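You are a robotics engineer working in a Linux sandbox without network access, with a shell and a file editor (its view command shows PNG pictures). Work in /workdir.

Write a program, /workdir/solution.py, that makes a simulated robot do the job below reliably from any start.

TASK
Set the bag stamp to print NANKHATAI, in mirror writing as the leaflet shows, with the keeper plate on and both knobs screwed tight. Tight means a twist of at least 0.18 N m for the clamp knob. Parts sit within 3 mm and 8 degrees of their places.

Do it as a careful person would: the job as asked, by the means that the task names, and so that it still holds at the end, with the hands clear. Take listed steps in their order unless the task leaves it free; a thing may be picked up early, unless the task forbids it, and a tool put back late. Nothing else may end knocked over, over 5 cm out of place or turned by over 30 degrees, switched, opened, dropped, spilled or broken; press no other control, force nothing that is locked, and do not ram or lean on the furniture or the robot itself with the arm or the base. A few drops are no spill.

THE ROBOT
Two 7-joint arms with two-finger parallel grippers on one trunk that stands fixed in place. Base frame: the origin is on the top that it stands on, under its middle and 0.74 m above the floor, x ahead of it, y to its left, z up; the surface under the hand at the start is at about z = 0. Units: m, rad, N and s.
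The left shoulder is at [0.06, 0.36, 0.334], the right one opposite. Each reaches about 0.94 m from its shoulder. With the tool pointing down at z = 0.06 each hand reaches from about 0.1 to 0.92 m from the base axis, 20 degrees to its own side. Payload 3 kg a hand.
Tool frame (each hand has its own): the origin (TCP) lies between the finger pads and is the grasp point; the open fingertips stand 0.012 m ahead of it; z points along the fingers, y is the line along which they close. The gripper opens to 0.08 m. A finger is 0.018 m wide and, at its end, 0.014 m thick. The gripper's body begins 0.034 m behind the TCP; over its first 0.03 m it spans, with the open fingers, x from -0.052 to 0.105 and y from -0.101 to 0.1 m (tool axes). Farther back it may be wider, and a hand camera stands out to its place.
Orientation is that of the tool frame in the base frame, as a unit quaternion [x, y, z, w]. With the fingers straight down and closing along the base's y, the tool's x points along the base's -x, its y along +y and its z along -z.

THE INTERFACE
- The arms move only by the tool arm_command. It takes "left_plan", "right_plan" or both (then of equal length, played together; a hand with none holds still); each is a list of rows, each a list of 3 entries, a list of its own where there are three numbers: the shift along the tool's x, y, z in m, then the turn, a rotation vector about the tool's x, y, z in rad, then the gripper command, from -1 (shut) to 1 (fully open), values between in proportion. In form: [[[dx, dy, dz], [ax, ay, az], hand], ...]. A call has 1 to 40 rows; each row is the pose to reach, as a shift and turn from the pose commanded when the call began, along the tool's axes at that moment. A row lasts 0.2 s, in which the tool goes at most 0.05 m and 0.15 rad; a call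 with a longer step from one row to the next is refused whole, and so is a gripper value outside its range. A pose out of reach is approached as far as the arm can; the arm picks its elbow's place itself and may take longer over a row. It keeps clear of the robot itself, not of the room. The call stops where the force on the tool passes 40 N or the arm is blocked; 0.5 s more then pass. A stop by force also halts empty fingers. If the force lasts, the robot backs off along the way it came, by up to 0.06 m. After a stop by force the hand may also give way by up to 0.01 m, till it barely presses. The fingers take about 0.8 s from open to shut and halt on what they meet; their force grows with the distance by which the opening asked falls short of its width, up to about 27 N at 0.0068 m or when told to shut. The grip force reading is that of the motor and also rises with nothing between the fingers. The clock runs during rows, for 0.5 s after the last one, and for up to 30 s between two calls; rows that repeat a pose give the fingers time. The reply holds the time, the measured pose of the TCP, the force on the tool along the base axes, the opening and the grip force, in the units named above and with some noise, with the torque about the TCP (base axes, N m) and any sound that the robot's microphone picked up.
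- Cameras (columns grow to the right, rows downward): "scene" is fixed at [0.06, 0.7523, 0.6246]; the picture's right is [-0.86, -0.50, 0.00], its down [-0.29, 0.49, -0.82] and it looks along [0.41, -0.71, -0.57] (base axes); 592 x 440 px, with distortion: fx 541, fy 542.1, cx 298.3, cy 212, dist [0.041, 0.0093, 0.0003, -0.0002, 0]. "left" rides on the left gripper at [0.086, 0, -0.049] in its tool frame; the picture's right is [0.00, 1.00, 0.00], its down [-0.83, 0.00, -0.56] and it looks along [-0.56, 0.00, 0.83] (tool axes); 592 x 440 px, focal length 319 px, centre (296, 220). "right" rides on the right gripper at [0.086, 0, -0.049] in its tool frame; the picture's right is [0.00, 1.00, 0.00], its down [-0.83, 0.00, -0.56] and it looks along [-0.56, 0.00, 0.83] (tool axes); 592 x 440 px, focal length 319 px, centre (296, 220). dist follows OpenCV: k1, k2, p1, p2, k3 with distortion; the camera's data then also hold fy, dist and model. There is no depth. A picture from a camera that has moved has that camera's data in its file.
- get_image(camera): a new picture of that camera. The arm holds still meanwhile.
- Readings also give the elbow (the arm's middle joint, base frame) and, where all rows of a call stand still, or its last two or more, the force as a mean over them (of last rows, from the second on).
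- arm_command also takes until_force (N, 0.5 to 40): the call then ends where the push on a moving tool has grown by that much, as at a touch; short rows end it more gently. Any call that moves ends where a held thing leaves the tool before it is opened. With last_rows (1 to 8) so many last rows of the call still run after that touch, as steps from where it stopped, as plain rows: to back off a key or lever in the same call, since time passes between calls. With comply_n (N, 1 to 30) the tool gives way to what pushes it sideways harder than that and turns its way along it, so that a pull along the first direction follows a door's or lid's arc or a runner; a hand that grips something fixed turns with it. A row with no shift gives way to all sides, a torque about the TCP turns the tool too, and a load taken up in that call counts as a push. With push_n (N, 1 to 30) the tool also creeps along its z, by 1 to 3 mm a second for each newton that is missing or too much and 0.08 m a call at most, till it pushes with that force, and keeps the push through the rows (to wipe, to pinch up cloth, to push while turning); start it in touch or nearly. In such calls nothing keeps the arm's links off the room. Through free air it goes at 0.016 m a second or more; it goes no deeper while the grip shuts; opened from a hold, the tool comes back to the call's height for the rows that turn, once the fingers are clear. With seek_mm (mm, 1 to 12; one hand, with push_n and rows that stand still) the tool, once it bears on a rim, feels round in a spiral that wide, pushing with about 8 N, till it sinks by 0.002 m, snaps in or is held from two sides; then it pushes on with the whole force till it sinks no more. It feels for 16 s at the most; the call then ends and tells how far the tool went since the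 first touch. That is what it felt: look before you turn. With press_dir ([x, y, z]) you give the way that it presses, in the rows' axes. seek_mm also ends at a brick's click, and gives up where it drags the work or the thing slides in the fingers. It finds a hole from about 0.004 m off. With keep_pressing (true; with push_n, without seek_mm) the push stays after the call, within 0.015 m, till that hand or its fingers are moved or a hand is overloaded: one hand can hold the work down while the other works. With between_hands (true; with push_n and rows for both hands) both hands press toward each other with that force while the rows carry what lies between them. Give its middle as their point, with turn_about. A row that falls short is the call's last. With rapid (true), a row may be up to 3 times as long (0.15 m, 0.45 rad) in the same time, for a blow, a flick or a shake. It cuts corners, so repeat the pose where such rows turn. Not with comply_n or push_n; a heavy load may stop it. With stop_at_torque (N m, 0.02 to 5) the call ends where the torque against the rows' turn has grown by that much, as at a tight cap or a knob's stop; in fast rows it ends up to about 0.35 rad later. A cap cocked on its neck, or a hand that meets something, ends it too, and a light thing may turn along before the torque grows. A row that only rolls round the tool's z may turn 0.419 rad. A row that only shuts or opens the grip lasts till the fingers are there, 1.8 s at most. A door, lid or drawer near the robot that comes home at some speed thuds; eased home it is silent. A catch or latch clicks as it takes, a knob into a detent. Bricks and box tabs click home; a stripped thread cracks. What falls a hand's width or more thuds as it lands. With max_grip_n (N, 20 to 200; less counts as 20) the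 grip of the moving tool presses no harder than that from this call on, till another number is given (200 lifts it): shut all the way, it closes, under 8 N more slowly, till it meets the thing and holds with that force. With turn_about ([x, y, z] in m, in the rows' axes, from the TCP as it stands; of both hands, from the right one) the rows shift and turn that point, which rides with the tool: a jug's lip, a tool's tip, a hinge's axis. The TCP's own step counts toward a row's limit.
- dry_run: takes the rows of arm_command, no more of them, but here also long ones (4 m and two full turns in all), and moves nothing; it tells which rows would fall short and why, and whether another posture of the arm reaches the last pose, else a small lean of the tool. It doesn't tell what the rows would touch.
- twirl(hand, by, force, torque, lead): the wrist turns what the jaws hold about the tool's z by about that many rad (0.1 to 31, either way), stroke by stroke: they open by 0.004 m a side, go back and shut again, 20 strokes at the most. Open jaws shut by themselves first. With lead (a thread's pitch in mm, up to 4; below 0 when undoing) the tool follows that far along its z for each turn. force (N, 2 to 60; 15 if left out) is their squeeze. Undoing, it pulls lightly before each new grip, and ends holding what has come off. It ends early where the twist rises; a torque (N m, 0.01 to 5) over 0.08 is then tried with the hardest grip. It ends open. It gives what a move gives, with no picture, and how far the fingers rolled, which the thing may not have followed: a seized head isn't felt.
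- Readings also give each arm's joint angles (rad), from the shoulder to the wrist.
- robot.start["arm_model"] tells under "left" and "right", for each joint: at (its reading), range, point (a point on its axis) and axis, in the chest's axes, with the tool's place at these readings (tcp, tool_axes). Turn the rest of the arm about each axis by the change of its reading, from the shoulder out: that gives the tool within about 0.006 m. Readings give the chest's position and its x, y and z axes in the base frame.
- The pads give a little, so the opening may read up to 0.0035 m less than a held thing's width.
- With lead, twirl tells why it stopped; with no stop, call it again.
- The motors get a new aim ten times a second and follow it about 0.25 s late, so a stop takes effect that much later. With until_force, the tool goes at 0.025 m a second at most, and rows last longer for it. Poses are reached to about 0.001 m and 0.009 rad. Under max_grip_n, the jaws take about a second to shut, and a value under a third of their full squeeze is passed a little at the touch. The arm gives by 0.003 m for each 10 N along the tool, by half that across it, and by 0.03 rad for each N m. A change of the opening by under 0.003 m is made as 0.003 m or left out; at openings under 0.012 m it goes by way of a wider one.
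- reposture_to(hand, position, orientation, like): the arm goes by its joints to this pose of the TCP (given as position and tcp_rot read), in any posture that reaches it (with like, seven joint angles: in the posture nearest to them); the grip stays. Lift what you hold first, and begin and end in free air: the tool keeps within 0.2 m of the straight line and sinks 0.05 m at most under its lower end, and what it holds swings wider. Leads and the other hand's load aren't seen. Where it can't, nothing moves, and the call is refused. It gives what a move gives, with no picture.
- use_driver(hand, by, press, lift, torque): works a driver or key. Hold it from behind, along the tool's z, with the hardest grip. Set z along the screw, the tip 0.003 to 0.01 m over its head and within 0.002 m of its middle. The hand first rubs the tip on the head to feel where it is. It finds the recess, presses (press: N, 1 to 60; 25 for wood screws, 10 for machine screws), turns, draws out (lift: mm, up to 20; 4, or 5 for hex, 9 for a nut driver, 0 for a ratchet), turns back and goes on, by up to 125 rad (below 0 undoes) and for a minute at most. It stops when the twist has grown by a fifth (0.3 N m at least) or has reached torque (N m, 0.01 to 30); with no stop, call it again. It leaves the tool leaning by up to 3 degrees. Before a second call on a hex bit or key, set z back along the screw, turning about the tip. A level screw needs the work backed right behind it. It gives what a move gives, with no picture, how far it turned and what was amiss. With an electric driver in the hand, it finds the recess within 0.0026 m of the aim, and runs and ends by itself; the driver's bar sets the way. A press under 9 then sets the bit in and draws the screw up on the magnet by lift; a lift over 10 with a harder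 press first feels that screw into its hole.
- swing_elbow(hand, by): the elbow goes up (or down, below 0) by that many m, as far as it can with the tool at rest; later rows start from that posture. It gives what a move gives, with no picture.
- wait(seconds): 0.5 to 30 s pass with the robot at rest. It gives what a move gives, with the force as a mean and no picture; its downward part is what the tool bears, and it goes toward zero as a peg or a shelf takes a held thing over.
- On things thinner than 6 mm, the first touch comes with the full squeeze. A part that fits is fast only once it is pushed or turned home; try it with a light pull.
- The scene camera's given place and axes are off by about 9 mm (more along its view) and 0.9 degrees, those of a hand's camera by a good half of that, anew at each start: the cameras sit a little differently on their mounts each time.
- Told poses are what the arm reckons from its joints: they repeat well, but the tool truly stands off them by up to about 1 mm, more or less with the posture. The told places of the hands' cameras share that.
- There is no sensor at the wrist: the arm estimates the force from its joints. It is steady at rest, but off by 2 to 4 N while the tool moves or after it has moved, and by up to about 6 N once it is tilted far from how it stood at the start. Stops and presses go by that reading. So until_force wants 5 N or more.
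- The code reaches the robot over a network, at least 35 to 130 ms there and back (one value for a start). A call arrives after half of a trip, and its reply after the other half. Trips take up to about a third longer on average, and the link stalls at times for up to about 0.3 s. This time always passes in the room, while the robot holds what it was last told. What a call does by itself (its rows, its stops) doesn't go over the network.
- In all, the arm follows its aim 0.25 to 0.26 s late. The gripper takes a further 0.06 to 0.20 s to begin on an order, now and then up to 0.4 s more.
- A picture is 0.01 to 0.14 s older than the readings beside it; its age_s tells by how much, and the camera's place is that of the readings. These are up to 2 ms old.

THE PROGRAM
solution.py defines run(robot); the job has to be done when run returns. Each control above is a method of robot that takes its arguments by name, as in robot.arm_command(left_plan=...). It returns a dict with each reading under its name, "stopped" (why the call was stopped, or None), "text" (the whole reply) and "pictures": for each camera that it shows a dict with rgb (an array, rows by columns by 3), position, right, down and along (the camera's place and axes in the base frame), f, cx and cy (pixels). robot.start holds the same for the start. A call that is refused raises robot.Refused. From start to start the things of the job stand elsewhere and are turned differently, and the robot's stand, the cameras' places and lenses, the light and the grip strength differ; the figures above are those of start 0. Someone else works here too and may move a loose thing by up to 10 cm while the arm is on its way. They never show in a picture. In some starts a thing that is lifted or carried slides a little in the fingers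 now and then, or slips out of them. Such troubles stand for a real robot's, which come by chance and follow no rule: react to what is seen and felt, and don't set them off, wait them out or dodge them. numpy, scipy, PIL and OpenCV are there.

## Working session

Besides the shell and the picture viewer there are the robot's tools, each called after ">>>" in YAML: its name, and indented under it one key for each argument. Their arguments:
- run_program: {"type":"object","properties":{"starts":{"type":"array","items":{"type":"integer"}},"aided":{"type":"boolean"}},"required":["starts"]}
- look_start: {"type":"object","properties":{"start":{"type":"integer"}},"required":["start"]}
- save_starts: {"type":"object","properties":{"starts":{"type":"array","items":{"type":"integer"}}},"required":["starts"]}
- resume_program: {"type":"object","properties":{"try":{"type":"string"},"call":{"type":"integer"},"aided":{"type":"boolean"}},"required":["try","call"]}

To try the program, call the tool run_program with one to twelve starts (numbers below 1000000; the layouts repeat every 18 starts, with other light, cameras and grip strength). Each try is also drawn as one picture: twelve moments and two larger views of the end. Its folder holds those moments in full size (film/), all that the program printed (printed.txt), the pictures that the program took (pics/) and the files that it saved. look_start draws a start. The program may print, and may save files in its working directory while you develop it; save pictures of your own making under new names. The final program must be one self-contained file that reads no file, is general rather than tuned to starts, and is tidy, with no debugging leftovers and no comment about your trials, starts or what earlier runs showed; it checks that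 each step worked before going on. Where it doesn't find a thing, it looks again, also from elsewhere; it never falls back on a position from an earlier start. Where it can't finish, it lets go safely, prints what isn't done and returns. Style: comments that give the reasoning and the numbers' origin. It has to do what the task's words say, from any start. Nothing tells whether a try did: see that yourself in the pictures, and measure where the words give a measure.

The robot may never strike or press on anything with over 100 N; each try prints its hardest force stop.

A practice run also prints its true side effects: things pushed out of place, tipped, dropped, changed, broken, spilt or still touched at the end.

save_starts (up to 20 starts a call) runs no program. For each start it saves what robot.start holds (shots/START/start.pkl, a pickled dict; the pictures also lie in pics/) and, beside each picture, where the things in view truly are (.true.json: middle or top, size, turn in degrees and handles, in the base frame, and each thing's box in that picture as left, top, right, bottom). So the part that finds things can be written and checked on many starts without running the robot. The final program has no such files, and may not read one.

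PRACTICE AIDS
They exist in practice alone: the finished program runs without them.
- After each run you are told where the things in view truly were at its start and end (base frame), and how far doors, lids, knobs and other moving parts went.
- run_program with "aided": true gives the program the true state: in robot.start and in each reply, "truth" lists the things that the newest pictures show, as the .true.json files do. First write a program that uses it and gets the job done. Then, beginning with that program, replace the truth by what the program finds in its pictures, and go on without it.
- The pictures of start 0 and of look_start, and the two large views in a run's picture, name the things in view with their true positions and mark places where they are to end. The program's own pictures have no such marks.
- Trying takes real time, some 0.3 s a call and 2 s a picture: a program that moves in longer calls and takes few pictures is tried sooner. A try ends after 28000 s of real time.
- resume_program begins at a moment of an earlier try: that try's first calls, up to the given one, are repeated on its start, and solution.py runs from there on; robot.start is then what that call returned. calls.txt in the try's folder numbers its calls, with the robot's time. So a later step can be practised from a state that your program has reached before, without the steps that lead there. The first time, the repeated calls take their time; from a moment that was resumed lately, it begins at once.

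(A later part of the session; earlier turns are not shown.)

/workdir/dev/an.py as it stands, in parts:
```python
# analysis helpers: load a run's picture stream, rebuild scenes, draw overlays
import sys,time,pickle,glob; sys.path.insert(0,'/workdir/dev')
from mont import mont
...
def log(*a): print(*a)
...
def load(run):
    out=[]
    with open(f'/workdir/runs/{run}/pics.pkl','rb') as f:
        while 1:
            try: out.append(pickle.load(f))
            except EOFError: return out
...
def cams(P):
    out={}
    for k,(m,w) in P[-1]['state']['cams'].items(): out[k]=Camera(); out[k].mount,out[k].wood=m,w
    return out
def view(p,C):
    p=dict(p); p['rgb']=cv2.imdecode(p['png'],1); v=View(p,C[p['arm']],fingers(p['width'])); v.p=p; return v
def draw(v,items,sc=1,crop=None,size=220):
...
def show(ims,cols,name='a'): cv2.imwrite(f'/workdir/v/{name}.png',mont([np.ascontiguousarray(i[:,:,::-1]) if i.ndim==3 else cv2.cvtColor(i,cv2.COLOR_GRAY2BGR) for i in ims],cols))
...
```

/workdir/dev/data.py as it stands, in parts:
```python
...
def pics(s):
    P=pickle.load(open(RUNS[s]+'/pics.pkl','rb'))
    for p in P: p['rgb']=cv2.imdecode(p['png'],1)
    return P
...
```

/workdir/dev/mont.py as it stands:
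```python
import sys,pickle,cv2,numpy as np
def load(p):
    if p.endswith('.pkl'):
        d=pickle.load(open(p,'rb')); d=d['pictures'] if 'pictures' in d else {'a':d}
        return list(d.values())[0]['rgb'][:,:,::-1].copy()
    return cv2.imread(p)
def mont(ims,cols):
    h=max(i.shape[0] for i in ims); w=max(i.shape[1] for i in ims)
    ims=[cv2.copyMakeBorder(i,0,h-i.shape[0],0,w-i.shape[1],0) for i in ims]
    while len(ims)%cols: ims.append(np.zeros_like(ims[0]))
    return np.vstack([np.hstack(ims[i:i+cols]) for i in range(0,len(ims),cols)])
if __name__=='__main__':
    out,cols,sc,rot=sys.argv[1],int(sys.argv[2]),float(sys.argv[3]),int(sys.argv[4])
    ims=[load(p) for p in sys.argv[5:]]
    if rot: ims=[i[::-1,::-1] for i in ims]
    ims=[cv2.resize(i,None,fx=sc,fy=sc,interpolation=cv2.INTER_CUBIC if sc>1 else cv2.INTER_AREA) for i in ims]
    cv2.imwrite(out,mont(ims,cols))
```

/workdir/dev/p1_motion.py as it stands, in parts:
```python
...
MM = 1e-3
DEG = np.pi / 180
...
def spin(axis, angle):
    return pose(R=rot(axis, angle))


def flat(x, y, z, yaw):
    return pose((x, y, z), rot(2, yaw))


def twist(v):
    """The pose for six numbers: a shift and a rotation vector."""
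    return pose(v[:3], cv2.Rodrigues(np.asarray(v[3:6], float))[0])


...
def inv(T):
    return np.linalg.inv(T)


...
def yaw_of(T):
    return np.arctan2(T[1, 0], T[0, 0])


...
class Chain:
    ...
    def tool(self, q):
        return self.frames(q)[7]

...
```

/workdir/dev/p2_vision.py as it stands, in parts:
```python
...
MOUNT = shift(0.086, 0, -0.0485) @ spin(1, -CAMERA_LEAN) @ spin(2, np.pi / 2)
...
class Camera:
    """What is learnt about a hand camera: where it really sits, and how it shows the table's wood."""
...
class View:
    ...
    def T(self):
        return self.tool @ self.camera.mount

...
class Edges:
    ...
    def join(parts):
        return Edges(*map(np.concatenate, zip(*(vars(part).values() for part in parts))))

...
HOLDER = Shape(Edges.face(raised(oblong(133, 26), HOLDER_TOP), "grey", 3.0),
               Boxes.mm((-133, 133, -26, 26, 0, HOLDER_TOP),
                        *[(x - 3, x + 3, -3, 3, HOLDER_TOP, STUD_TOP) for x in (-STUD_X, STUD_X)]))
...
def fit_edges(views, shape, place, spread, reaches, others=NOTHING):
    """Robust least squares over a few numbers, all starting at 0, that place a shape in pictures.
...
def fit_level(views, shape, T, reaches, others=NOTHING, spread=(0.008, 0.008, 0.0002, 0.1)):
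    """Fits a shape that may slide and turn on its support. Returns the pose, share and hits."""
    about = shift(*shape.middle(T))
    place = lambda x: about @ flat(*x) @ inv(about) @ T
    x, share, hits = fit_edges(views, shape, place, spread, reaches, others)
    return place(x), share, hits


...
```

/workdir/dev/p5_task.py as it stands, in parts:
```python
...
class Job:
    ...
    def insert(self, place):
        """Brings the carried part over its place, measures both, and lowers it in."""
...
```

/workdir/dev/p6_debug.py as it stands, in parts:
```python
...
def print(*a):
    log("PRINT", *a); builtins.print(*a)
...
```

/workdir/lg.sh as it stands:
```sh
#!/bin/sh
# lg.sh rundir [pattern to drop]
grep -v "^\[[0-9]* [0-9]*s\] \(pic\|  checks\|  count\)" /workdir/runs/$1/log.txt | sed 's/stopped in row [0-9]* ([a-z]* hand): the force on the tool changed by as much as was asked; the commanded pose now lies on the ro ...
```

```bash
cd /workdir && ./lg.sh 029_start83 | awk '/letter 9 \(I\) is on/{exit} 1' | grep -v "clock\|holder\|lower None\|REFUSED" | cut -c1-170 | sed -n 20,150p
```

```text
[67 120s]   new  block L@[405. 386.  21.] t0 < l t0 e[ 0.3  0.7 -0.5]> 
[67 120s]   new  block A@[371. 396.  21.] t0 < a t0 e[ 0.1  0.6 -0.5]> 
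[73 135s]   new  block T@[444. 398.  21.] t0 < t t0 e[ 0.5  1.3 -0.5]> 
[73 135s]   new  block A@[442. 456.  21.] t0 < a t0 e[-0.8  1.2 -0.5]> 
[73 135s]   new  block A@[371. 395.  21.] t0 < a t0 e[ 0.4 -0.1 -0.5]> 
[73 135s]   new  block@[396. 491.   7.] t90 < i t90 e[-0.4 -0.9  0. ]> 
[73 135s]   new  block K@[370. 282.  21.] t0? < k t0 e[ 4.1 -1.6 -0.5]> 
[79 150s]   new  block K@[367. 285.  21.] t0 < k t0 e[ 0.9  0.8 -0.5]> 
[79 150s]   new  block L@[405. 385.  21.] t0 < l t0 e[ 0.4  0.5 -0.5]> 
[79 150s]   new  block T@[442. 401.  21.] t0 < t t0 e[-1.2  4.1 -0.5]> 
[88 170s]   new  block@[206. 356.   7.] t90 < n t90 e[2.  1.8 0. ]> 
[88 170s]   new  block E@[267. 338.  21.] t0 < e t0 e[ 2.4  2.8 -0.5]> 
[94 183s]   new  knob@[ 336. -113.   14.] t0 <kn t0 e[ 0.4 -0.2  0. ]> 
[100 197s]   new  knob@[ 346. -293.    6.] t0 <kn t0 e[0.  0.1 0. ]> 
[107 211s]   new  block@[206. 352.   7.] t90? < n t90 e[ 2.4 -2.3  0. ]> 
[118 234s]   new  block@[206. 356.   7.] t90 < n t90 e[2.  1.7 0. ]> 
[138 276s]   new  block L@[402. 385.  21.] t0? < l t0 e[-2.9  0.3 -0.5]> 
[144 288s]   new  block A@[372. 396.  21.] t0 < a t0 e[ 1.2  1.3 -0.5]> 
[144 288s]   new  block L@[406. 387.  21.] t0 < l t0 e[ 0.8  2.  -0.5]> 
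[144 288s]   new  block N@[364. 326.  21.] t0 < n t0 e[ 3.2 -1.2 -0.5]> 
[144 288s]   new  block K@[370. 283.  21.] t0 < k t0 e[ 4.1 -1.1 -0.5]> 
[144 288s]   new  block A@[330. 279.  21.] t0? < a t0 e[ 4.2 -2.1 -0.5]> 
[150 304s]   new  block A@[327. 282.  21.] t0 < a t0 e[ 1.   0.6 -0.5]> 
[150 304s]   new  block A@[371. 395.  21.] t0 < a t0 e[-0.3 -0.2 -0.5]> 
[176 353s]   new  knob@[ 336. -113.   14.] t0? <kn t0 e[ 0.4 -0.4  0. ]> 
[183 367s]   new  knob@[ 337. -113.   14.] t0 <kn t0 e[ 0.6 -0.2  0. ]> 
[198 402s] take block N [0.36 0.33 0.02] left c2.2 w19/29 tilt 6 roll 0 at [ 4.  0. 26.] low 21.1
[203 407s]   new  block A@[330. 280.  21.] t0? < a t0 e[ 4.  -1.1 -0.5]> 
[203 407s]   new  block K@[370. 284.  21.] t0? < k t0 e[ 4.2 -0.4 -0.5]> 
[203 407s]   new  block E@[267. 333.  21.] t0? < e t0 e[ 2.3 -1.8 -0.5]> 
[212 420s] held block N 0.94 80 [ 0.11 -0.99  0.82] [ 0.3  -0.11 -0.28]
[215 426s] lower TOUCH above 2.2 [-0.4  0.1  0.8]
[219 430s]   doubt knob@[ 336. -113.   14.] t0? <kn t0 e[ 0.1 -0.3  0. ]> 
[219 430s] letter 1 (N) is on
[227 442s]   new  knob@[ 336. -114.   14.] t0 <kn t0 e[ 0.4 -0.6  0. ]> 
[235 456s]   new  block A@[327. 281.  21.] t0 < a t0 e[ 1.3  0.4 -0.5]> 
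[235 456s]   new  block K@[367. 285.  21.] t0 < k t0 e[ 0.8  1.3 -0.5]> 
[242 471s]   new  block@[370. 287.  21.] t0? < k t0 e[ 3.7  3.1 -0.5]> 
[242 471s]   new  block E@[267. 334.  21.] t0 < e t0 e[ 2.1 -1.3 -0.5]> 
[242 471s]   new  block A@[330. 284.  21.] t0? < a t0 e[ 4.2  2.7 -0.5]> 
[249 486s]   new  block@[327. 283.  21.] t0 < a t0 e[ 1.1  2.2 -0.5]> 
[249 486s]   new  block K@[367. 286.  21.] t0 < k t0 e[ 1.   2.4 -0.5]> 
[249 486s]   new  block@[443. 458.  21.] t0? < a t0 e[ 0.1  2.7 -0.5]> 
[256 498s]   new  block A@[329. 283.  21.] t0 < a t0 e[ 2.9  2.3 -0.5]> 
[263 511s]   new  block A@[443. 456.  21.] t0 < a t0 e[-0.3  1.4 -0.5]> 
[263 511s]   new  block L@[407. 386.  21.] t0 < l t0 e[ 1.6  0.9 -0.5]> 
[263 511s]   new  block A@[373. 393.  21.] t0? < a t0 e[ 2.5 -1.6 -0.5]> 
[263 511s]   new  block K@[371. 283.  21.] t0? < k t0 e[ 5.  -0.8 -0.5]> 
[269 525s]   new  block T@[445. 399.  21.] t0 < t t0 e[ 2.5  1.7 -0.5]> 
[269 525s]   new  block A@[371. 396.  21.] t0 < a t0 e[ 0.5  1.4 -0.5]> 
[269 525s]   new  block A@[442. 460.  21.] t0 < a t0 e[-0.6  4.6 -0.5]> 
[269 525s]   new  block K@[369. 286.  21.] t0 < k t0 e[ 3.2  2.4 -0.5]> 
[269 525s] take block A [0.44 0.46 0.02] left c1.6 w19/29 tilt -0 roll -0 at [-4.  0. 26.] low 22.0
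[274 537s]   new  block A@[446. 458.  21.] t0? < a t0 e[ 3.   2.5 -0.5]> 
[274 537s]   doubt block@[394. 493.   7.] t90? < i t90 e[-2.5  1.1  0. ]> 
[274 537s]   doubt block L@[406. 388.  21.] t0? < l t0 e[ 0.6  3.2 -0.5]> 
[274 537s]   doubt block A@[371. 396.  21.] t0? < a t0 e[ 0.5  1.4 -0.5]> 
[274 537s] PRINT the block A isn't where it was
[286 561s]   new  block A@[372. 396.  21.] t0 < a t0 e[ 1.3  1.5 -0.5]> 
[286 561s]   new  block L@[407. 386.  21.] t0 < l t0 e[ 1.6  1.  -0.5]> 
[286 561s]   new  block A@[442. 458.  21.] t0 < a t0 e[-0.5  3.5 -0.5]> 
[286 561s]   new  block@[397. 492.   7.] t90 < i t90 e[0.2 0.2 0. ]> 
[292 575s] take block A [0.44 0.46 0.02] left c1.3 w19/29 tilt 0 roll 0 at [-4.  0. 26.] low 22.0
[306 592s] held block A 0.88 69 [ 0.3  -1.12  1.23] [ 0.39 -0.03 -0.23]
[309 598s] lower TOUCH above 10.5 [ 0.   1.4 -0.9]
[310 600s] STOPPED arm_command stopped in row 3 (left hand): it sank and bears again, or is held from two sides; the commanded pose is now the measured one
[310 600s] seek [-1.36  0.64 -0.77]
[314 604s] letter 2 (A) is on
[314 604s] take block [0.39 0.49 0.01] left c4.4 w19/29 tilt -30 roll -0 at [-10.   0.  26.] low 2.1
[325 621s] PRINT the fingers didn't shut on the block as they should
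[338 645s]   new  block@[470. 509.   7.] t90? < i t90 e[0.1 1.7 0. ]> 
[338 645s]   gone ['block@[395. 491.   7.] t90? ']
[344 654s]   new  block@[471. 507.   7.] t90 < i t90 e[ 1.2 -0.4  0. ]> 
[344 654s] take block [0.47 0.51 0.01] left c4.4 w19/29 tilt -30 roll 0 at [-10.   0.  26.] low 2.1
[356 670s] held block 1.0 25 [ 0.42 -0.14  1.82] [ 0.11 -3.84 -0.08]
[356 670s] put down block [0.49 0.5  0.03] tilt 59.83847027290267
[361 677s] held block 0.8 20 [-0.02 -0.01 -0.03] [ 0.06 -0.04 -0.05]
[373 695s]   new  block I@[487. 485.  13.] t0 < i t0 e[-0.   1.5 -0.5]> 
[373 695s] take block [0.21 0.35 0.01] left c11.5 w24/34 tilt -12 roll -0 at [-12.   0.   8.] low 5.4
[379 704s]   new  block E@[266. 337.  21.] t0? < e t0 e[ 1.5  1.6 -0.5]> 
[379 704s]   new  block@[204. 354.   7.] t90? < n t90 e[0.7 0.3 0. ]> 
[379 704s] PRINT the block isn't where it was
[394 731s]   new  block@[206. 354.   7.] t90 < n t90 e[ 1.8 -0.3  0. ]> 
[394 731s]   new  block E@[267. 337.  21.] t0 < e t0 e[ 1.9  1.7 -0.5]> 
[394 731s]   new  block A@[329. 283.  21.] t0? < a t0 e[ 2.9  2.  -0.5]> 
[401 746s]   new  block A@[327. 283.  21.] t0 < a t0 e[ 1.1  2.1 -0.5]> 
[401 746s]   new  block@[406. 386.  21.] t0 < l t0 e[ 0.7  1.5 -0.5]> 
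[401 746s]   new  block A@[372. 396.  21.] t0 < a t0 e[ 0.6  1.  -0.5]> 
[407 759s]   new  block L@[407. 388.  21.] t0 < l t0 e[ 1.9  2.5 -0.5]> 
[407 759s]   new  block T@[444. 397.  21.] t0 < t t0 e[ 0.9  0.4 -0.5]> 
[407 759s]   new  block A@[330. 279.  21.] t0 < a t0 e[ 4.1 -1.9 -0.5]> 
[407 759s]   doubt block I@[487. 485.  13.] t0? < i t0 e[-0.   1.5 -0.5]> 
[413 770s]   new  block I@[486. 485.  13.] t0 < i t0 e[-0.8  1.5 -0.5]> 
[423 788s]   new  block@[246. 507.  12.] t98? < h t98 e[0.8 0.4 0.1]> 
[432 804s]   new  block@[246. 506.  12.] t98 < h t98 e[0.9 0.1 0.1]> 
[432 804s]   new  block A@[375. 398.  21.] t0? < a t0 e[ 3.9  3.1 -0.5]> 
[432 804s]   new  block@[209. 352.   7.] t90? < n t90 e[ 5.2 -1.7  0. ]> 
[432 804s]   doubt block L@[407. 385.  21.] t0? < l t0 e[ 1.6  0.3 -0.5]> 
[432 804s]   doubt block T@[446. 395.  21.] t0? < t t0 e[ 2.8 -1.9 -0.5]> 
[439 819s]   new  block A@[372. 396.  21.] t0 < a t0 e[ 1.4  1.5 -0.5]> 
[439 819s]   new  block L@[406. 387.  21.] t0 < l t0 e[ 1.1  2.1 -0.5]> 
[439 819s]   new  block T@[444. 399.  21.] t0 < t t0 e[ 1.3  1.7 -0.5]> 
[439 819s]   new  block A@[330. 279.  21.] t0 < a t0 e[ 4.2 -2.1 -0.5]> 
[439 819s]   new  block I@[486. 490.  13.] t0 < i t0 e[-0.5  5.7 -0.5]> 
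[448 840s]   new  block@[206. 356.   7.] t90 < n t90 e[2.1 2.  0. ]> 
[448 840s] take block [0.25 0.51 0.01] left c6.0 w14/24 tilt -32 roll 0 at [ 0.  8. 24.] low 1.9
[462 864s] held block 0.64 16 [-1.45 -0.   -1.77] [ 0.04 -1.98 -0.02]
[462 864s] put down block [0.31 0.44 0.03] tilt 60.98318210451202
[468 874s] held block 0.65 13 [ 1.77 -0.22 -0.27] [ 0.11  3.4  -0.07]
[470 875s] held block 0.7 14 [ 0.01 -0.06 -0.03] [ 0.05 -0.   -0.03]
[470 875s] put down block [0.31 0.44 0.03] tilt 57.58256088949427
[474 879s] held block 0.85 17 [ 0.51  0.02 -0.27] [ 0.01  0.34 -0.  ]
[476 884s] lower TOUCH above 0.9 [1.4 1.9 1. ]
[480 888s]   new  block A@[373. 399.  21.] t0? < a t0 e[ 2.3  4.2 -0.5]> 
[480 888s]   new  block L@[407. 390.  21.] t0? < l t0 e[ 1.8  4.9 -0.5]> 
[480 888s]   new  block K@[370. 290.  21.] t0? < k t0 e[ 4.1  5.5 -0.5]> 
[486 899s]   new  block A@[372. 396.  21.] t0 < a t0 e[ 1.   1.2 -0.5]> 
[486 899s]   new  block L@[407. 386.  21.] t0 < l t0 e[ 1.5  1.3 -0.5]> 
[486 899s]   new  block H@[305. 437.  21.] t0? < h t0 e[ 0.7 -1.4 -0.5]> 
[486 899s]   new  block K@[370. 285.  21.] t0 < k t0 e[ 3.6  1.4 -0.5]> 
[493 915s]   new  block H@[305. 440.  21.] t0 < h t0 e[ 1.3  1.7 -0.5]> 
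[493 915s] take block [0.21 0.35 0.01] left c12.9 w24/34 tilt -6 roll -0 at [-10.   0.   8.] low 4.1
[498 922s]   new  block E@[268. 338.  21.] t0? < e t0 e[ 2.5  3.4 -0.5]> 
[500 925s] SHORT (np.float64(0.005247325707029497), np.float64(0.007716392859906563)) [ 0.57  0.17 -0.72  2.89 -2.72 -0.24 -0.54] ['time: 923.1', 'left_grip_width: 0.0344
[500 925s] PRINT the left arm stopped: it fell short
[502 928s] SHORT (np.float64(0.012714241383274618), np.float64(0.0019963447686925967)) [ 0.81  0.11 -0.9   2.89 -2.88 -0.3  -0.32] ['time: 926.2', 'left_grip_width: 0.034
[516 954s]   new  block E@[267. 337.  21.] t0 < e t0 e[ 2.3  2.  -0.5]> 
[516 954s]   new  block@[206. 352.   7.] t90 < n t90 e[ 1.8 -2.4  0. ]> 
[516 954s]   new  block A@[330. 284.  21.] t0? < a t0 e[ 4.   2.6 -0.5]> 
[523 967s]   new  block A@[327. 282.  21.] t0 < a t0 e[ 1.3  1.4 -0.5]> 
[523 967s]   new  block K@[367. 287.  21.] t0 < k t0 e[ 1.   2.9 -0.5]> 
```

```bash
cd /workdir && ./lg.sh 029_start88 | grep -B7 -A8 "didn't shut on the block" | cut -c1-170; ./lg.sh 029_start82 | grep -B3 -A8 "finds no way" | cut -c1-170
```

```text
[341 524s] held block T 0.86 37 [-0.    0.23 -0.2 ] [-0.01  0.02 -0.01]
[341 524s] holder 0.95 160 [-0.24 -0.12 -0.31] 0.05867217498840593
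[344 530s] lower TOUCH above 1.2 [ 0.9 -1.2  0.8]
[348 533s] holder 0.85 260 [ 1.7   0.46 -0.07] -0.05718769271131695
[348 533s] letter 7 (T) is on
[348 533s] take block [0.2  0.31 0.01] left c11.8 w24/34 tilt -15 roll -0 at [-12.   0.   8.] low 5.1
[359 552s] lower None above 0.3 [ 0.7  0.8 -0.7]
[361 554s] PRINT the fingers didn't shut on the block as they should
[371 570s] find holder 1.0 [-1.66  0.49 -0.03] 0.15438461995760885
[377 582s]   gone ['block@[198. 310.   7.] t90? ']
[383 591s]   new  block@[177. 370.   7.] t90? < a t90 e[0.8 0.2 0. ]> 
[384 596s] route 0 True 2
[389 607s] route 0 True 2
[397 622s] take block [0.18 0.37 0.01] right c12.9 w24/34 tilt -30 roll -0 at [-12.   0.   6.] low 4.1
[398 624s] route 0 True 2
[399 627s] REFUSED reposture_to it found no way there; nothing moved
[179 295s] lower TOUCH above 3.6 [-1.2 -8.3  1.7]
[189 307s]   new  block A@[348.  21.  13.] t0 < a t0 e[ 0.7 -0.2 -0.5]> 
[189 307s] take block [0.21 0.14 0.01] left c7.0 w14/24 tilt -32 roll -0 at [ 0.  8. 24.] low 1.9
[190 309s] PRINT the left arm finds no way to [0.19 0.14 0.07]
[198 326s] find holder 1.0 [ 0.65  0.53 -0.05] 0.040829952099555374
[198 326s] take block [0.21 0.14 0.01] left c10.0 w14/24 tilt -32 roll -0 at [ 0.  8. 24.] low 1.9
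[200 330s] PRINT the left arm finds no way to [0.19 0.14 0.07]
[200 330s] clock 01:51:41 cpu 54 rss 258
[206 343s] find holder 1.0 [ 0.   -0.01  0.03] -0.00714019165658276
[206 343s] take block [0.21 0.14 0.01] left c10.2 w14/24 tilt 2 roll 0 at [-0.  6. 10.] low 5.5
[217 360s] lower None above -0.3 [ 0.5 -2.9  0.5]
[221 364s] held block 0.55 23 [0.01 0.12 0.06] [-0.07  0.02  0.02]
[221 364s] put down block [0.3  0.13 0.03] tilt 1.973379560169346
[221 364s] REFUSED reposture_to it found no way there; nothing moved
[227 375s] held block 0.74 31 [-1.    0.06 -0.08] [-0.11 -2.43  0.03]
```

```bash
cd /workdir && grep -h "calibrated" runs/029_start*/log.txt runs/028_start*/log.txt | cut -c1-170; ./lg.sh 029_start83 | head -20 | cut -c1-150;  grep -h "^\[[0-9]* [0-9]*s\] holder" runs/029_start83/log.txt | head -20
```

```text
[40 58s] calibrated right 6 1.0 [-0.5  -0.98  2.41] [-0.06  0.23  0.16] [343.66  48.78] -13.234938931775583
[60 86s] calibrated left 6 0.9946442234123948 [-1.72  3.23  1.05] [ 0.01 -0.65  0.04] [344.17  48.46] -13.217459135476009
[41 66s] calibrated right 6 1.0 [ 0.6  -3.94 -3.13] [-0.3   0.57  0.21] [308.72  37.26] -139.05081504869142
[62 93s] calibrated left 6 0.995323460639127 [1.38 1.54 7.99] [-0.26 -0.1   0.21] [308.66  37.14] -138.9868300006742
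[39 57s] calibrated right 6 0.994375 [-3.37 -0.02  2.39] [0.15 0.1  0.38] [366.11 -83.73] -120.58306759045338
[60 91s] calibrated left 6 0.9967293540474244 [ 6.12 -5.14 -1.96] [ 0.22 -0.13  0.45] [366.85 -83.93] -120.65641329283795
[40 64s] calibrated right 6 0.9768953068592058 [-6.51  5.17  3.53] [-0.38  0.02 -0.05] [299.09  61.45] -172.48102503436675
[61 92s] calibrated left 6 0.9840383080606544 [-5.19 -2.29  9.17] [-0.78  0.18 -0.34] [299.22  61.67] -172.6941429377511
[39 57s] calibrated right 6 0.98828125 [ 2.37 -1.85 -1.78] [-0.06 -0.06 -0.1 ] [335.53 -54.39] -13.467986630544884
[61 88s] calibrated left 6 0.9583017437452616 [-2.65 -3.52  0.47] [-0.15  0.39 -0.09] [334.73 -54.53] -13.594452599634545
[41 64s] calibrated right 6 0.9920749279538905 [-0.23  5.02  0.1 ] [-0.56  0.07 -0.53] [319.25  98.7 ] -52.08245348033469
[61 95s] calibrated left 6 0.832280701754386 [-4.23  6.16 -4.38] [ 0.45  0.04 -0.76] [320.7   97.51] -50.930204139734286
[40 58s] calibrated right 6 0.9958448753462604 [-4.41  0.86  7.6 ] [-0.34 -0.53  0.23] [333.42 -19.28] -101.55859628180966
[61 91s] calibrated left 6 0.9537848605577689 [-1.04 -1.04 -1.02] [ 0.69  0.08 -0.14] [333.18 -18.23] -101.3137384602469
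[41 66s] calibrated right 6 0.9921259842519685 [-4.75 -2.93  4.26] [-0.18  0.27  0.42] [ 284.19 -131.84] -163.33873905753893
[58 93s] calibrated left 5 1.0 [-0.84  5.05  4.04] [ 0.29 -0.13  0.5 ] [ 284.13 -132.08] -163.29642500858304
[40 68s] calibrated right 6 0.9993429697766097 [ 1.95 -1.61 -1.47] [0.35 0.11 0.42] [315.44 -15.06] -177.96847973172927
[61 94s] calibrated left 6 0.9839816933638444 [-3.43  0.79 -3.5 ] [ 0.01 -0.11  0.4 ] [315.75 -15.48] -177.86433371791213
[40 55s] calibrated right 6 0.9939024390243902 [ 5.66 -4.13 -2.52] [-0.72  0.08 -0.8 ] [344.58  48.57] -13.154765029482588
[60 86s] calibrated left 6 0.981536189069424 [  3.33  -0.94 -11.53] [-0.32 -0.3  -0.55] [344.71  48.71] -13.215697718585167
[40 62s] calibrated right 6 0.9878950907868191 [-5.41 -3.7  -2.33] [ 0.2  -0.11 -0.25] [309.76  36.62] -139.03580829672194
[61 90s] calibrated left 6 0.9884080370942813 [-0.93 -6.4   3.81] [ 0.39  0.07 -0.23] [309.07  36.65] -139.1749418060348
[40 54s] calibrated right 6 0.8420413122721749 [-1.7   0.12 -5.02] [-0.09  0.07 -0.29] [367.17 -83.18] -120.38924275964858
[61 88s] calibrated left 6 0.9846278317152104 [ 2.07  0.13 -4.88] [ 0.6   0.47 -0.5 ] [366.97 -82.99] -120.3794541523854
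[41 56s] calibrated right 6 0.9882189882189882 [-2.84  3.37 -3.41] [0.21 0.33 0.13] [299.2  61.2] -172.60803503195436
[62 83s] calibrated left 6 0.9299065420560748 [-2.02  0.65  4.84] [0.62 0.24 0.44] [298.66  61.59] -172.53618906441525
[39 52s] calibrated right 6 0.9885367498314228 [ 0.85 -2.12  3.49] [-0.01 -0.42  0.51] [334.48 -54.1 ] -13.613133333705639
[61 85s] calibrated left 6 0.9775280898876404 [-5.34 -4.47 -0.79] [-0.05  0.04  0.07] [333.99 -54.01] -13.609081645254323
[41 54s] calibrated right 6 0.9832970225127088 [-2.88 -1.05  1.13] [-0.02  0.24 -0.05] [319.25  99.14] -52.04140954167367
[61 83s] calibrated left 6 0.9899569583931134 [-4.86  3.05  4.85] [ 0.12  0.19 -0.52] [319.01  98.45] -52.27005739828888
[40 51s] calibrated right 6 0.9987220447284345 [-0.14 -2.37 -9.68] [-0.16  0.25  0.35] [333.92 -19.87] -101.41696471838948
[61 84s] calibrated left 6 0.9967715899919289 [-1.85 -6.33  2.14] [ 0.12 -0.12 -0.07] [333.45 -19.62] -101.54452250038204
[41 62s] calibrated right 6 1.0 [ 5.02 -5.05  1.98] [-0.78 -0.24  0.49] [ 283.9  -132.71] -163.31231129701422
[58 88s] calibrated left 5 0.9884816753926702 [-1.55  3.73 12.33] [-0.03  0.44  0.07] [ 282.8  -132.86] -163.36882701327366
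[39 57s] calibrated right 6 0.9874338624338624 [-3.02  0.51 -1.05] [-0.67  0.06 -0.81] [315.41 -14.95] 2.2588624191408746
[59 91s] calibrated left 6 0.9786921381337252 [-0.61  1.56 -9.69] [-0.2   0.92 -0.21] [315.25 -14.77] 2.2611233217083737
[0 0s] clock 01:45:36 cpu 10 rss 259
[2 12s] DROPS {'drops': [0.9060554175621784, 0.9048121055191933], 'blind': False}
[41 64s] calibrated right 6 0.9920749279538905 [-0.23  5.02  0.1 ] [-0.56  0.07 -0.53] [319.25  98.7 ] -52.08245348033469
[61 95s] calibrated left 6 0.832280701754386 [-4.23  6.16 -4.38] [ 0.45  0.04 -0.76] [320.7   97.51] -50.930204139734286
[61 95s]   new  block@[368. 395.  21.] t0? < a t0 e[-3.2  0.2 -0.5]> 
[61 95s]   new  block@[264. 332.  21.] t0? < e t0 e[-1.3 -2.8 -0.5]> 
[61 95s]   new  block@[403. 388.  21.] t0? < l t0 e[-2.1  2.8 -0.5]> 
[61 95s]   new  block@[362. 329.  21.] t0? < n t0 e[ 0.8  1.6 -0.5]> 
[61 95s]   new  block@[326. 280.  21.] t0? < a t0 e[-0.4 -0.8 -0.5]> 
[61 95s]   new  block@[367. 287.  23.] t14L? < k t0 e[1.4 2.1 1.9]> 
[61 95s]   new  block@[440. 399.  21.] t0? < t t0 e[-3.2  1.6 -0.5]> 
[61 95s]   new  block@[439. 457.  21.] t0? < a t0 e[-4.4  1.9 -0.5]> 
[61 95s]   new  block@[200. 352.   7.] t90? < n t90 e[-3.6 -2.4  0. ]> 
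[61 95s]   new  block@[395. 493.   7.] t90? < i t90 e[-1.1  0.3  0. ]> 
[61 95s]   new  knob@[ 346. -292.    6.] t0? <kn t0 e[-0.   0.6  0. ]> 
[61 95s]   new  knob@[ 337. -113.   14.] t0? <kn t0 e[ 0.5 -0.1  0. ]> 
[67 120s]   new  block A@[328. 282.  21.] t0 < a t0 e[ 1.7  0.7 -0.5]> 
[67 120s]   new  block K@[367. 286.  21.] t0 < k t0 e[ 1.1  2.1 -0.5]> 
[67 120s]   new  block N@[361. 329.  21.] t0 < n t0 e[-0.   2.  -0.5]> 
[67 120s]   new  block E@[266. 333.  21.] t0 < e t0 e[ 0.5 -2.3 -0.5]> 
[212 420s] holder 0.86 161 [-0.93 -1.44  0.16] 0.008447286879821107
[219 430s] holder 0.87 163 [ 0.88 -0.62  0.04] 0.036348561847360746
[306 592s] holder 0.76 151 [-0.61  1.37  0.17] 0.08916332239777672
[314 604s] holder 0.83 208 [0.48 0.74 0.01] -0.0790816528957537
[636 1156s] holder 0.82 175 [ 1.77 -1.1   0.29] 0.13810505827737796
[646 1187s] holder 0.8 202 [ 0.44 -0.69  0.2 ] 0.1364940962474798
[679 1241s] holder 0.83 188 [-0.1  -0.02 -0.09] -0.006891089823262137
[686 1251s] holder 0.83 240 [-0.56 -0.86  0.17] -0.22644886319390128
[708 1287s] holder 0.68 132 [ 1.67 -2.03 -0.33] 0.1545450669521433
[715 1297s] holder 0.78 232 [ 0.84 -0.44  0.49] -0.07546467769532547
[746 1342s] holder 0.81 162 [-2.8   1.71 -0.41] 0.04139082452124912
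[755 1372s] holder 0.88 269 [-0.09 -1.34  0.02] 0.8034532248070788
[770 1392s] holder 0.78 135 [-0.17 -0.21 -0.04] -0.11610736039039375
[778 1405s] holder 0.72 242 [ 0.64 -1.7   0.06] -0.047920396753106914
[794 1429s] holder 0.78 155 [-0.61 -0.2  -0.14] -0.020843000857113717
[803 1458s] holder 0.82 270 [ 0.62 -0.8   0.24] 0.2009726964870765
[826 1494s] holder 0.88 159 [ 0.07  0.23 -0.21] 0.06526018828790192
[835 1523s] holder 0.91 195 [-0.15 -1.13  0.07] 0.6684727697968672
```

```bash
cd /workdir && export OMP_NUM_THREADS=1; cat > dev/t66.py <<'EOF'
import sys,re; sys.path.insert(0,'/workdir/dev')
from an import *
ims=[]
for run,arm in (('029_start83','left'),('028_start61','right')):
    with open(f'/workdir/runs/{run}/pics.pkl','rb') as f: P=[pickle.load(f) for _ in range(19)]
    C=cams(P); T=P[17]['state']['large']['holder'] if arm=='left' else P[12]['state']['large']['holder']
    for i,p in enumerate(P[:17]):
        if p['arm']!=arm: continue
        v=view(p,C); F,share,hits=fit_level([v],HOLDER,T,[8,4,2]); x,s0,h0=fit_edges([v],HOLDER,lambda x:T@flat(*x),[1e-6]*4,[2])
        tr=[t for t in p['truth'] if 'holder' in t['name']]
        print(run,i,'%.2f/%d'%(s0,h0),'refit %.2f'%share,(inv(T)@F)[:3,3]/MM,'%.2f'%((yaw_of(F)-yaw_of(T))/DEG),tr and (tr[0]['centre'],tr[0]['yaw']))
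        if run[-2:]=='83': im=draw(v,[(HOLDER,T,(0,255,0))],.75); cv2.putText(im,f"{i}",(5,18),0,0.6,(0,255,0),2); ims.append(im)
show(ims,3)
EOF
python3 dev/t66.py
```

```text
029_start83 0 0.00/0 refit 1.00 [2.99 4.48 0.01] 0.33 ([0.319, 0.099, 0.017], -52.0)
029_start83 1 1.00/212 refit 1.00 [-0.01  0.13  0.05] -0.01 ([0.319, 0.099, 0.017], -52.0)
029_start83 11 1.00/162 refit 1.00 [-0.48 -0.03  0.02] 0.05 ([0.319, 0.099, 0.017], -52.0)
029_start83 12 0.73/138 refit 0.98 [ 0.37 -0.59 -0.06] -0.12 ([0.319, 0.099, 0.017], -52.0)
029_start83 13 0.78/162 refit 0.99 [ 0.43  0.48 -0.05] 0.13 ([0.319, 0.099, 0.017], -52.0)
029_start83 14 1.00/169 refit 1.00 [-0.19 -0.07  0.01] 0.01 ([0.319, 0.099, 0.017], -52.0)
029_start83 15 0.85/158 refit 1.00 [-1.35  0.01 -0.02] -0.05 ([0.319, 0.099, 0.017], -52.0)
029_start83 16 0.90/150 refit 1.00 [-1.4   0.05 -0.04] -0.04 ([0.319, 0.099, 0.017], -52.0)
028_start61 2 0.63/134 refit 0.77 [-2.47 -0.9   0.02] 0.12 ([0.367, -0.084, 0.017], 59.0)
028_start61 3 0.67/143 refit 0.67 [ 0.27 -0.08  0.  ] -0.06 ([0.367, -0.084, 0.017], 59.0)
028_start61 4 0.76/54 refit 1.00 [1.83 0.43 0.01] -0.04 ([0.367, -0.084, 0.017], 59.0)
028_start61 5 0.91/193 refit 0.91 [3.44 0.04 0.01] -0.05 ([0.367, -0.084, 0.017], 59.0)
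028_start61 6 0.86/166 refit 0.94 [ 1.49 -0.06  0.03] 0.13 ([0.367, -0.084, 0.017], 59.0)
028_start61 7 0.95/189 refit 0.95 [-0.13 -0.03  0.03] -0.03 ([0.367, -0.084, 0.017], 59.0)
028_start61 8 1.00/171 refit 1.00 [0.09 0.11 0.03] 0.00 ([0.367, -0.084, 0.017], 59.0)
028_start61 9 0.90/158 refit 1.00 [-1.58 -0.12  0.03] 0.07 ([0.367, -0.084, 0.017], 59.0)
028_start61 10 0.91/161 refit 1.00 [ 0.55  0.03 -0.07] 0.05 ([0.367, -0.084, 0.017], 59.0)
```

View /workdir/v/a.png

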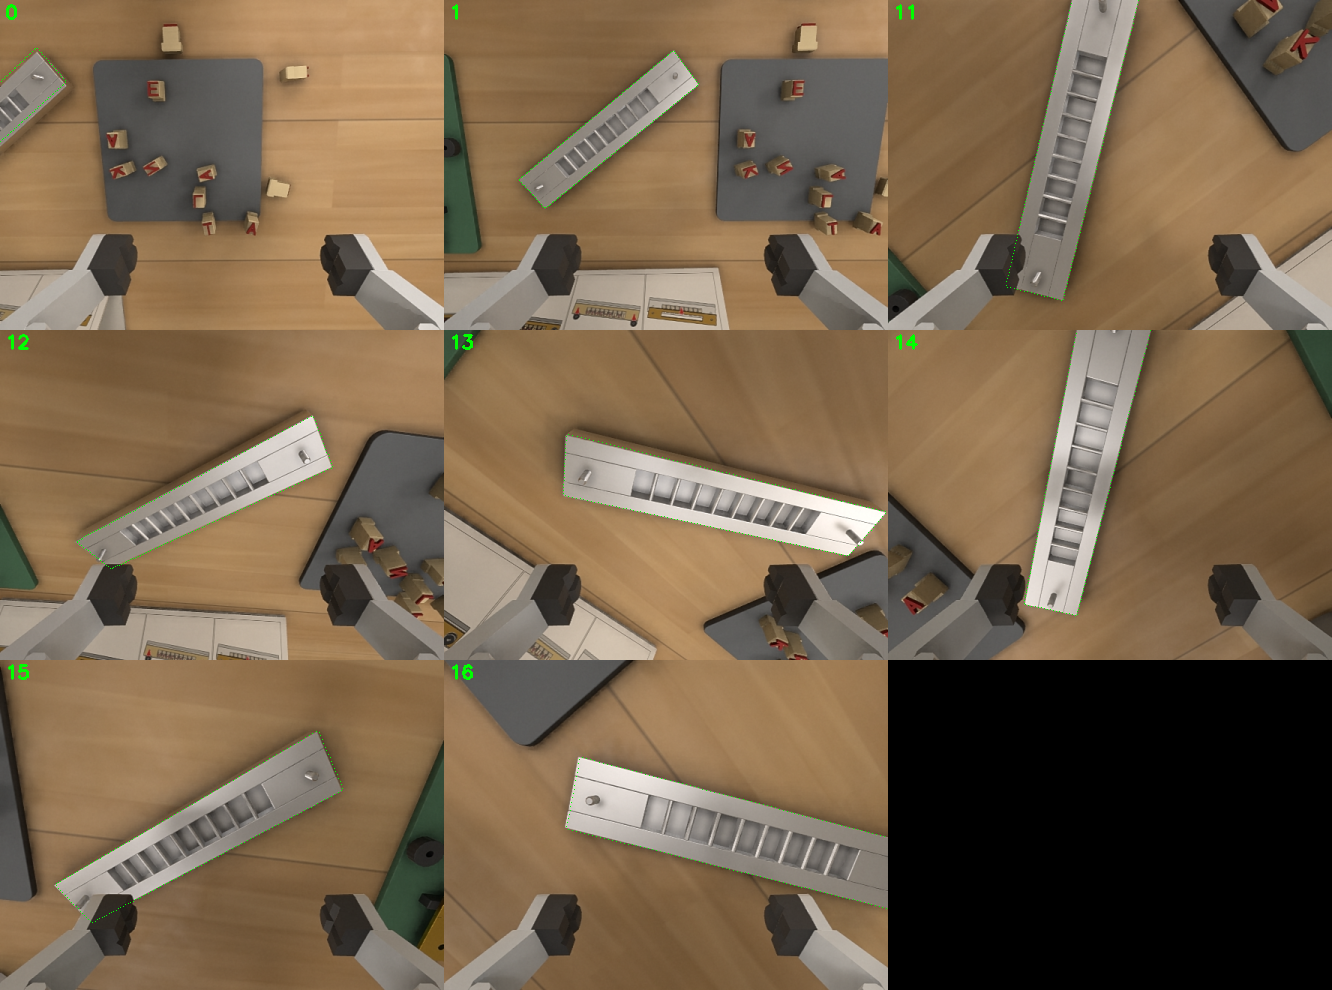

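```bash
cd /workdir && export OMP_NUM_THREADS=1; cat > dev/t67.py <<'EOF'
import sys,re; sys.path.insert(0,'/workdir/dev')
from an import *
sets=[]
for run in sorted(glob.glob('/workdir/runs/02[5689]_start*')):
    try:
        with open(f'{run}/pics.pkl','rb') as f: P=[pickle.load(f) for _ in range(19)]
    except Exception: continue
    calls=[int(re.match(r'\[(\d+)',l)[1]) for l in open(run+'/log.txt') if 'calibrated' in l]
    if len(calls)!=2: print('skip',run); continue
    for arm,c in zip(('right','left'),calls):
        ps=[p for p in P if p['arm']==arm and p['state']['call']<=c]
        sets.append((run.split('/')[-1],arm,[{k:v for k,v in p.items() if k not in('state','truth')} for p in ps],P[-1]['state']['cams'],ps[-1]['state']['large']['holder']))
pickle.dump(sets,open('/tmp/calibs.pkl','wb')); print(len(sets))
EOF
python3 dev/t67.py; cat > dev/t68.py <<'EOF'
import sys,re; sys.path.insert(0,'/workdir/dev')
from an import *
def cal(camera,views,T,reaches,dyaw=0):
    T=T@spin(2,dyaw*DEG)
    def place(x): return [view.T @ inv(view.tool @ MOUNT @ twist(x[:6])) @ T @ flat(*x[6:]) for view in views]
    spread = [0.005, 0.005, 0.008] + [0.5 * DEG] * 3 + [0.01, 0.01, 1e-5, 0.06]
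    camera.mount = MOUNT
    x, share, _ = fit_edges(views, HOLDER, place, spread, reaches)
    return share,yaw_of(T@flat(*x[6:]))/DEG,x[5]/DEG
for run,arm,ps,cm,T in pickle.load(open('/tmp/calibs.pkl','rb')):
    C={}
    for k,(m,w) in cm.items(): C[k]=Camera(); C[k].wood=w
    views=[view(p,C) for p in ps]; t0=time.time()
    r=[cal(C[arm],views,T,R) for R in ([20,20,14,8,5,3,2,2],[20,20,14,14,8,8,5,5,3,3,2,2],[20,14,8,4,2,20,14,8,5,3,2,2],[20,20,14,8,8,8,8,5,5,5,3,3,3,2,2])]
    if min(a[0] for a in r)<.97 or np.ptp([a[1] for a in r])>.1: print(run,arm,' | '.join('%.3f %.2f %.2f'%a for a in r),'%.1fs'%(time.time()-t0),flush=True)
EOF
timeout 570 python3 dev/t68.py
```

```text
72
025_start29 right 0.967 -51.84 -0.47 | 0.967 -51.84 -0.47 | 0.967 -51.84 -0.47 | 0.967 -51.84 -0.47 1.2s
025_start34 left 0.939 -177.64 -0.79 | 0.939 -177.64 -0.79 | 0.939 -177.64 -0.79 | 0.939 -177.64 -0.79 1.1s
026_start40 left 0.920 -157.96 0.01 | 0.927 -157.95 0.01 | 0.920 -157.96 0.01 | 0.928 -157.95 0.01 1.2s
026_start42 right 0.949 -8.66 0.19 | 0.949 -8.66 0.19 | 0.949 -8.66 0.19 | 0.949 -8.66 0.19 1.3s
026_start42 left 0.900 -8.43 -0.41 | 0.901 -8.44 -0.41 | 0.899 -8.43 -0.41 | 0.900 -8.44 -0.41 1.1s
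026_start44 left 0.913 -15.05 -0.22 | 0.919 -15.05 -0.21 | 0.913 -15.05 -0.22 | 0.919 -15.06 -0.20 1.0s
026_start53 left 0.967 -133.95 -0.19 | 0.967 -133.95 -0.18 | 0.967 -133.95 -0.18 | 0.967 -133.95 -0.18 1.2s
028_start61 right 0.842 -120.39 -0.29 | 0.844 -120.39 -0.29 | 0.842 -120.39 -0.29 | 0.844 -120.39 -0.29 1.4s
028_start63 left 0.930 -172.54 0.44 | 0.930 -172.54 0.44 | 0.930 -172.54 0.44 | 0.931 -172.54 0.44 1.2s
029_start82 left 0.958 -13.59 -0.09 | 0.961 -13.59 -0.08 | 0.958 -13.59 -0.09 | 0.962 -13.59 -0.08 1.1s
029_start83 left 0.832 -50.93 -0.76 | 0.830 -50.93 -0.76 | 0.832 -50.93 -0.76 | 0.828 -50.93 -0.76 1.2s
029_start85 left 0.954 -101.31 -0.14 | 0.983 -101.35 -0.11 | 0.954 -101.31 -0.14 | 0.981 -101.35 -0.11 1.1s
```

```bash
cd /workdir && export OMP_NUM_THREADS=1; cat > dev/t69.py <<'EOF'
import sys,re; sys.path.insert(0,'/workdir/dev')
from an import *
def cal(camera,views,T,reaches,spread):
    def place(x): return [view.T @ inv(view.tool @ MOUNT @ twist(x[:6])) @ T @ flat(*x[6:]) for view in views]
    camera.mount = MOUNT
    x, share, _ = fit_edges(views, HOLDER, place, spread, reaches)
    camera.mount=MOUNT@twist(x[:6]); F=T@flat(*x[6:])
    per=[fit_edges([v],HOLDER,lambda x:F@flat(*x),[1e-7]*4,[2])[1] for v in views]
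    print('%.3f'%share,'yaw %.2f'%(yaw_of(F)/DEG),F[:3,3]/MM,x[:3]/MM,x[3:6]/DEG,np.array(per))
for run,arm,ps,cm,T in pickle.load(open('/tmp/calibs.pkl','rb')):
    if (run,arm) not in (('029_start83','left'),('028_start61','right'),('026_start42','left'),('026_start44','left')): continue
    C={}
    for k,(m,w) in cm.items(): C[k]=Camera(); C[k].wood=w
    views=[view(p,C) for p in ps]; print(run,arm,yaw_of(T)/DEG,T[:3,3]/MM,[p['f'] for p in ps][:1])
    R=[20,20,14,8,5,3,2,2]
    cal(C[arm],views,T,R,[0.005, 0.005, 0.008] + [0.5 * DEG] * 3 + [0.01, 0.01, 1e-5, 0.06])
    cal(C[arm],views,T,R,[0.005, 0.005, 0.008] + [0.5 * DEG] * 3 + [0.01, 0.01, 1e-5, 1e-5])
    cal(C[arm],views,T,R,[0.005, 0.005, 0.008] + [3 * DEG] * 3 + [0.01, 0.01, 1e-5, 0.06])
    cal(C[arm],views,T,R,[0.005, 0.005, 0.008] + [0.5 * DEG] * 3 + [0.01, 0.01, 2e-3, 0.06])
    for v in views: print('   ',v.tool[:3,3],'q',v.p.get('age_s'))
EOF
timeout 570 python3 dev/t69.py
```

```text
026_start42 left -8.656095629706051 [304.69  34.68  -0.  ] [319.2]
0.900 yaw -8.43 [306.21  34.08  -0.  ] [-1.35  2.75 -3.15] [ 0.13 -0.18 -0.41] [0.   0.81 0.94 0.91 0.98 0.83 0.9  0.99]
0.871 yaw -8.66 [306.19  33.99  -0.  ] [-1.09  2.69 -3.77] [ 0.17 -0.2  -0.19] [0.   0.82 0.81 0.94 0.98 0.78 0.85 1.  ]
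0.901 yaw -8.41 [306.22  34.08  -0.  ] [-1.38  2.8  -3.12] [ 0.14 -0.17 -0.43] [0.   0.82 0.96 0.91 0.98 0.83 0.9  0.99]
0.939 yaw -8.58 [306.17  34.32  -2.42] [-1.67  2.17 -0.83] [ 0.26 -0.07 -0.28] [0.   0.92 0.91 0.91 0.98 1.   0.9  1.  ]
    [0.36 0.42 0.25] q 0.035
    [0.36 0.18 0.25] q 0.05
    [0.34 0.07 0.13] q 0.043
    [0.23 0.02 0.15] q 0.044
    [0.35 0.01 0.13] q 0.041
    [0.29 0.   0.14] q 0.05
    [0.34 0.03 0.14] q 0.029
    [0.25 0.01 0.1 ] q 0.046
026_start44 left -15.376965097448862 [ 357.83 -198.24   -0.  ] [319.2]
0.913 yaw -15.05 [ 358.69 -198.07   -0.  ] [-2.82 -4.64  7.65] [-0.39 -0.25 -0.22] [0.   0.   0.91 0.97 0.76 1.   0.9  0.99]
0.893 yaw -15.38 [ 358.32 -198.12   -0.  ] [-2.31 -5.03  6.57] [-0.45 -0.31  0.11] [0.   0.   0.8  1.   0.91 1.   0.59 1.  ]
0.910 yaw -15.05 [ 358.69 -198.07   -0.  ] [-2.77 -4.72  7.72] [-0.42 -0.27 -0.22] [0.   0.   0.91 0.94 0.77 1.   0.9  0.99]
0.926 yaw -15.19 [ 358.7  -197.95   -1.5 ] [-2.98 -5.57  8.95] [-0.47 -0.19 -0.05] [0.   0.   0.91 0.92 0.86 1.   0.9  1.  ]
    [0.36 0.42 0.25] q 0.04
    [0.36 0.18 0.25] q 0.047
    [ 0.4  -0.17  0.13] q 0.045
    [ 0.29 -0.21  0.15] q 0.025
    [ 0.41 -0.22  0.13] q 0.029
    [ 0.34 -0.23  0.14] q 0.02
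    [ 0.39 -0.21  0.14] q 0.038
    [ 0.3  -0.21  0.1 ] q 0.039
028_start61 right -120.00000000000001 [368. -80.   0.] [319.2]
0.842 yaw -120.39 [367.17 -83.18   0.  ] [-1.7   0.12 -5.02] [-0.09  0.07 -0.29] [0.63 0.67 0.76 0.91 0.86 0.95 1.   0.9  0.91]
0.881 yaw -120.00 [367.1  -83.26   0.  ] [-0.48  1.14 -4.34] [ 0.15 -0.32 -0.66] [0.92 0.83 0.75 0.91 0.91 0.96 0.99 0.84 0.74]
0.843 yaw -120.38 [367.17 -83.18   0.  ] [-1.72  0.12 -5.  ] [-0.09  0.07 -0.3 ] [0.63 0.67 0.76 0.91 0.86 0.95 1.   0.9  0.91]
0.846 yaw -120.38 [367.15 -83.18   0.11] [-1.73  0.19 -5.1 ] [-0.09  0.08 -0.3 ] [0.66 0.67 0.76 0.91 0.86 0.95 1.   0.9  0.92]
    [ 0.36 -0.02  0.25] q 0.041
    [ 0.36 -0.22  0.25] q 0.033
    [ 0.36 -0.42  0.25] q 0.048
    [ 0.39 -0.13  0.13] q 0.037
    [ 0.37 -0.01  0.15] q 0.027
    [ 0.33 -0.12  0.13] q 0.049
    [ 0.35 -0.05  0.14] q 0.042
    [ 0.35 -0.11  0.14] q 0.05
    [ 0.37 -0.02  0.11] q 0.022
029_start83 left -52.08245348033469 [319.25  98.7   -0.  ] [319.2]
0.832 yaw -50.93 [320.7   97.51  -0.  ] [-4.23  6.16 -4.38] [ 0.45  0.04 -0.76] [0.   1.   1.   0.73 0.78 1.   0.85 0.9 ]
0.679 yaw -52.08 [320.68  98.15  -0.  ] [-2.    2.04 -4.63] [-0.49 -0.39  0.23] [1.   0.93 1.   0.09 0.93 0.09 0.62 1.  ]
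0.836 yaw -50.88 [320.73  97.45  -0.  ] [-4.27  6.36 -4.36] [ 0.49  0.05 -0.8 ] [0.   1.   0.99 0.78 0.78 1.   0.85 0.9 ]
0.820 yaw -50.92 [320.66  97.57   0.48] [-4.26  6.28 -4.96] [ 0.44  0.05 -0.77] [0.   1.   1.   0.53 0.89 1.   0.85 0.9 ]
    [0.36 0.42 0.25] q 0.02
    [0.36 0.18 0.25] q 0.028
    [0.38 0.1  0.13] q 0.034
    [0.26 0.12 0.15] q 0.036
    [0.34 0.05 0.13] q 0.042
    [0.29 0.09 0.14] q 0.033
    [0.34 0.07 0.14] q 0.047
    [0.27 0.12 0.1 ] q 0.022
```

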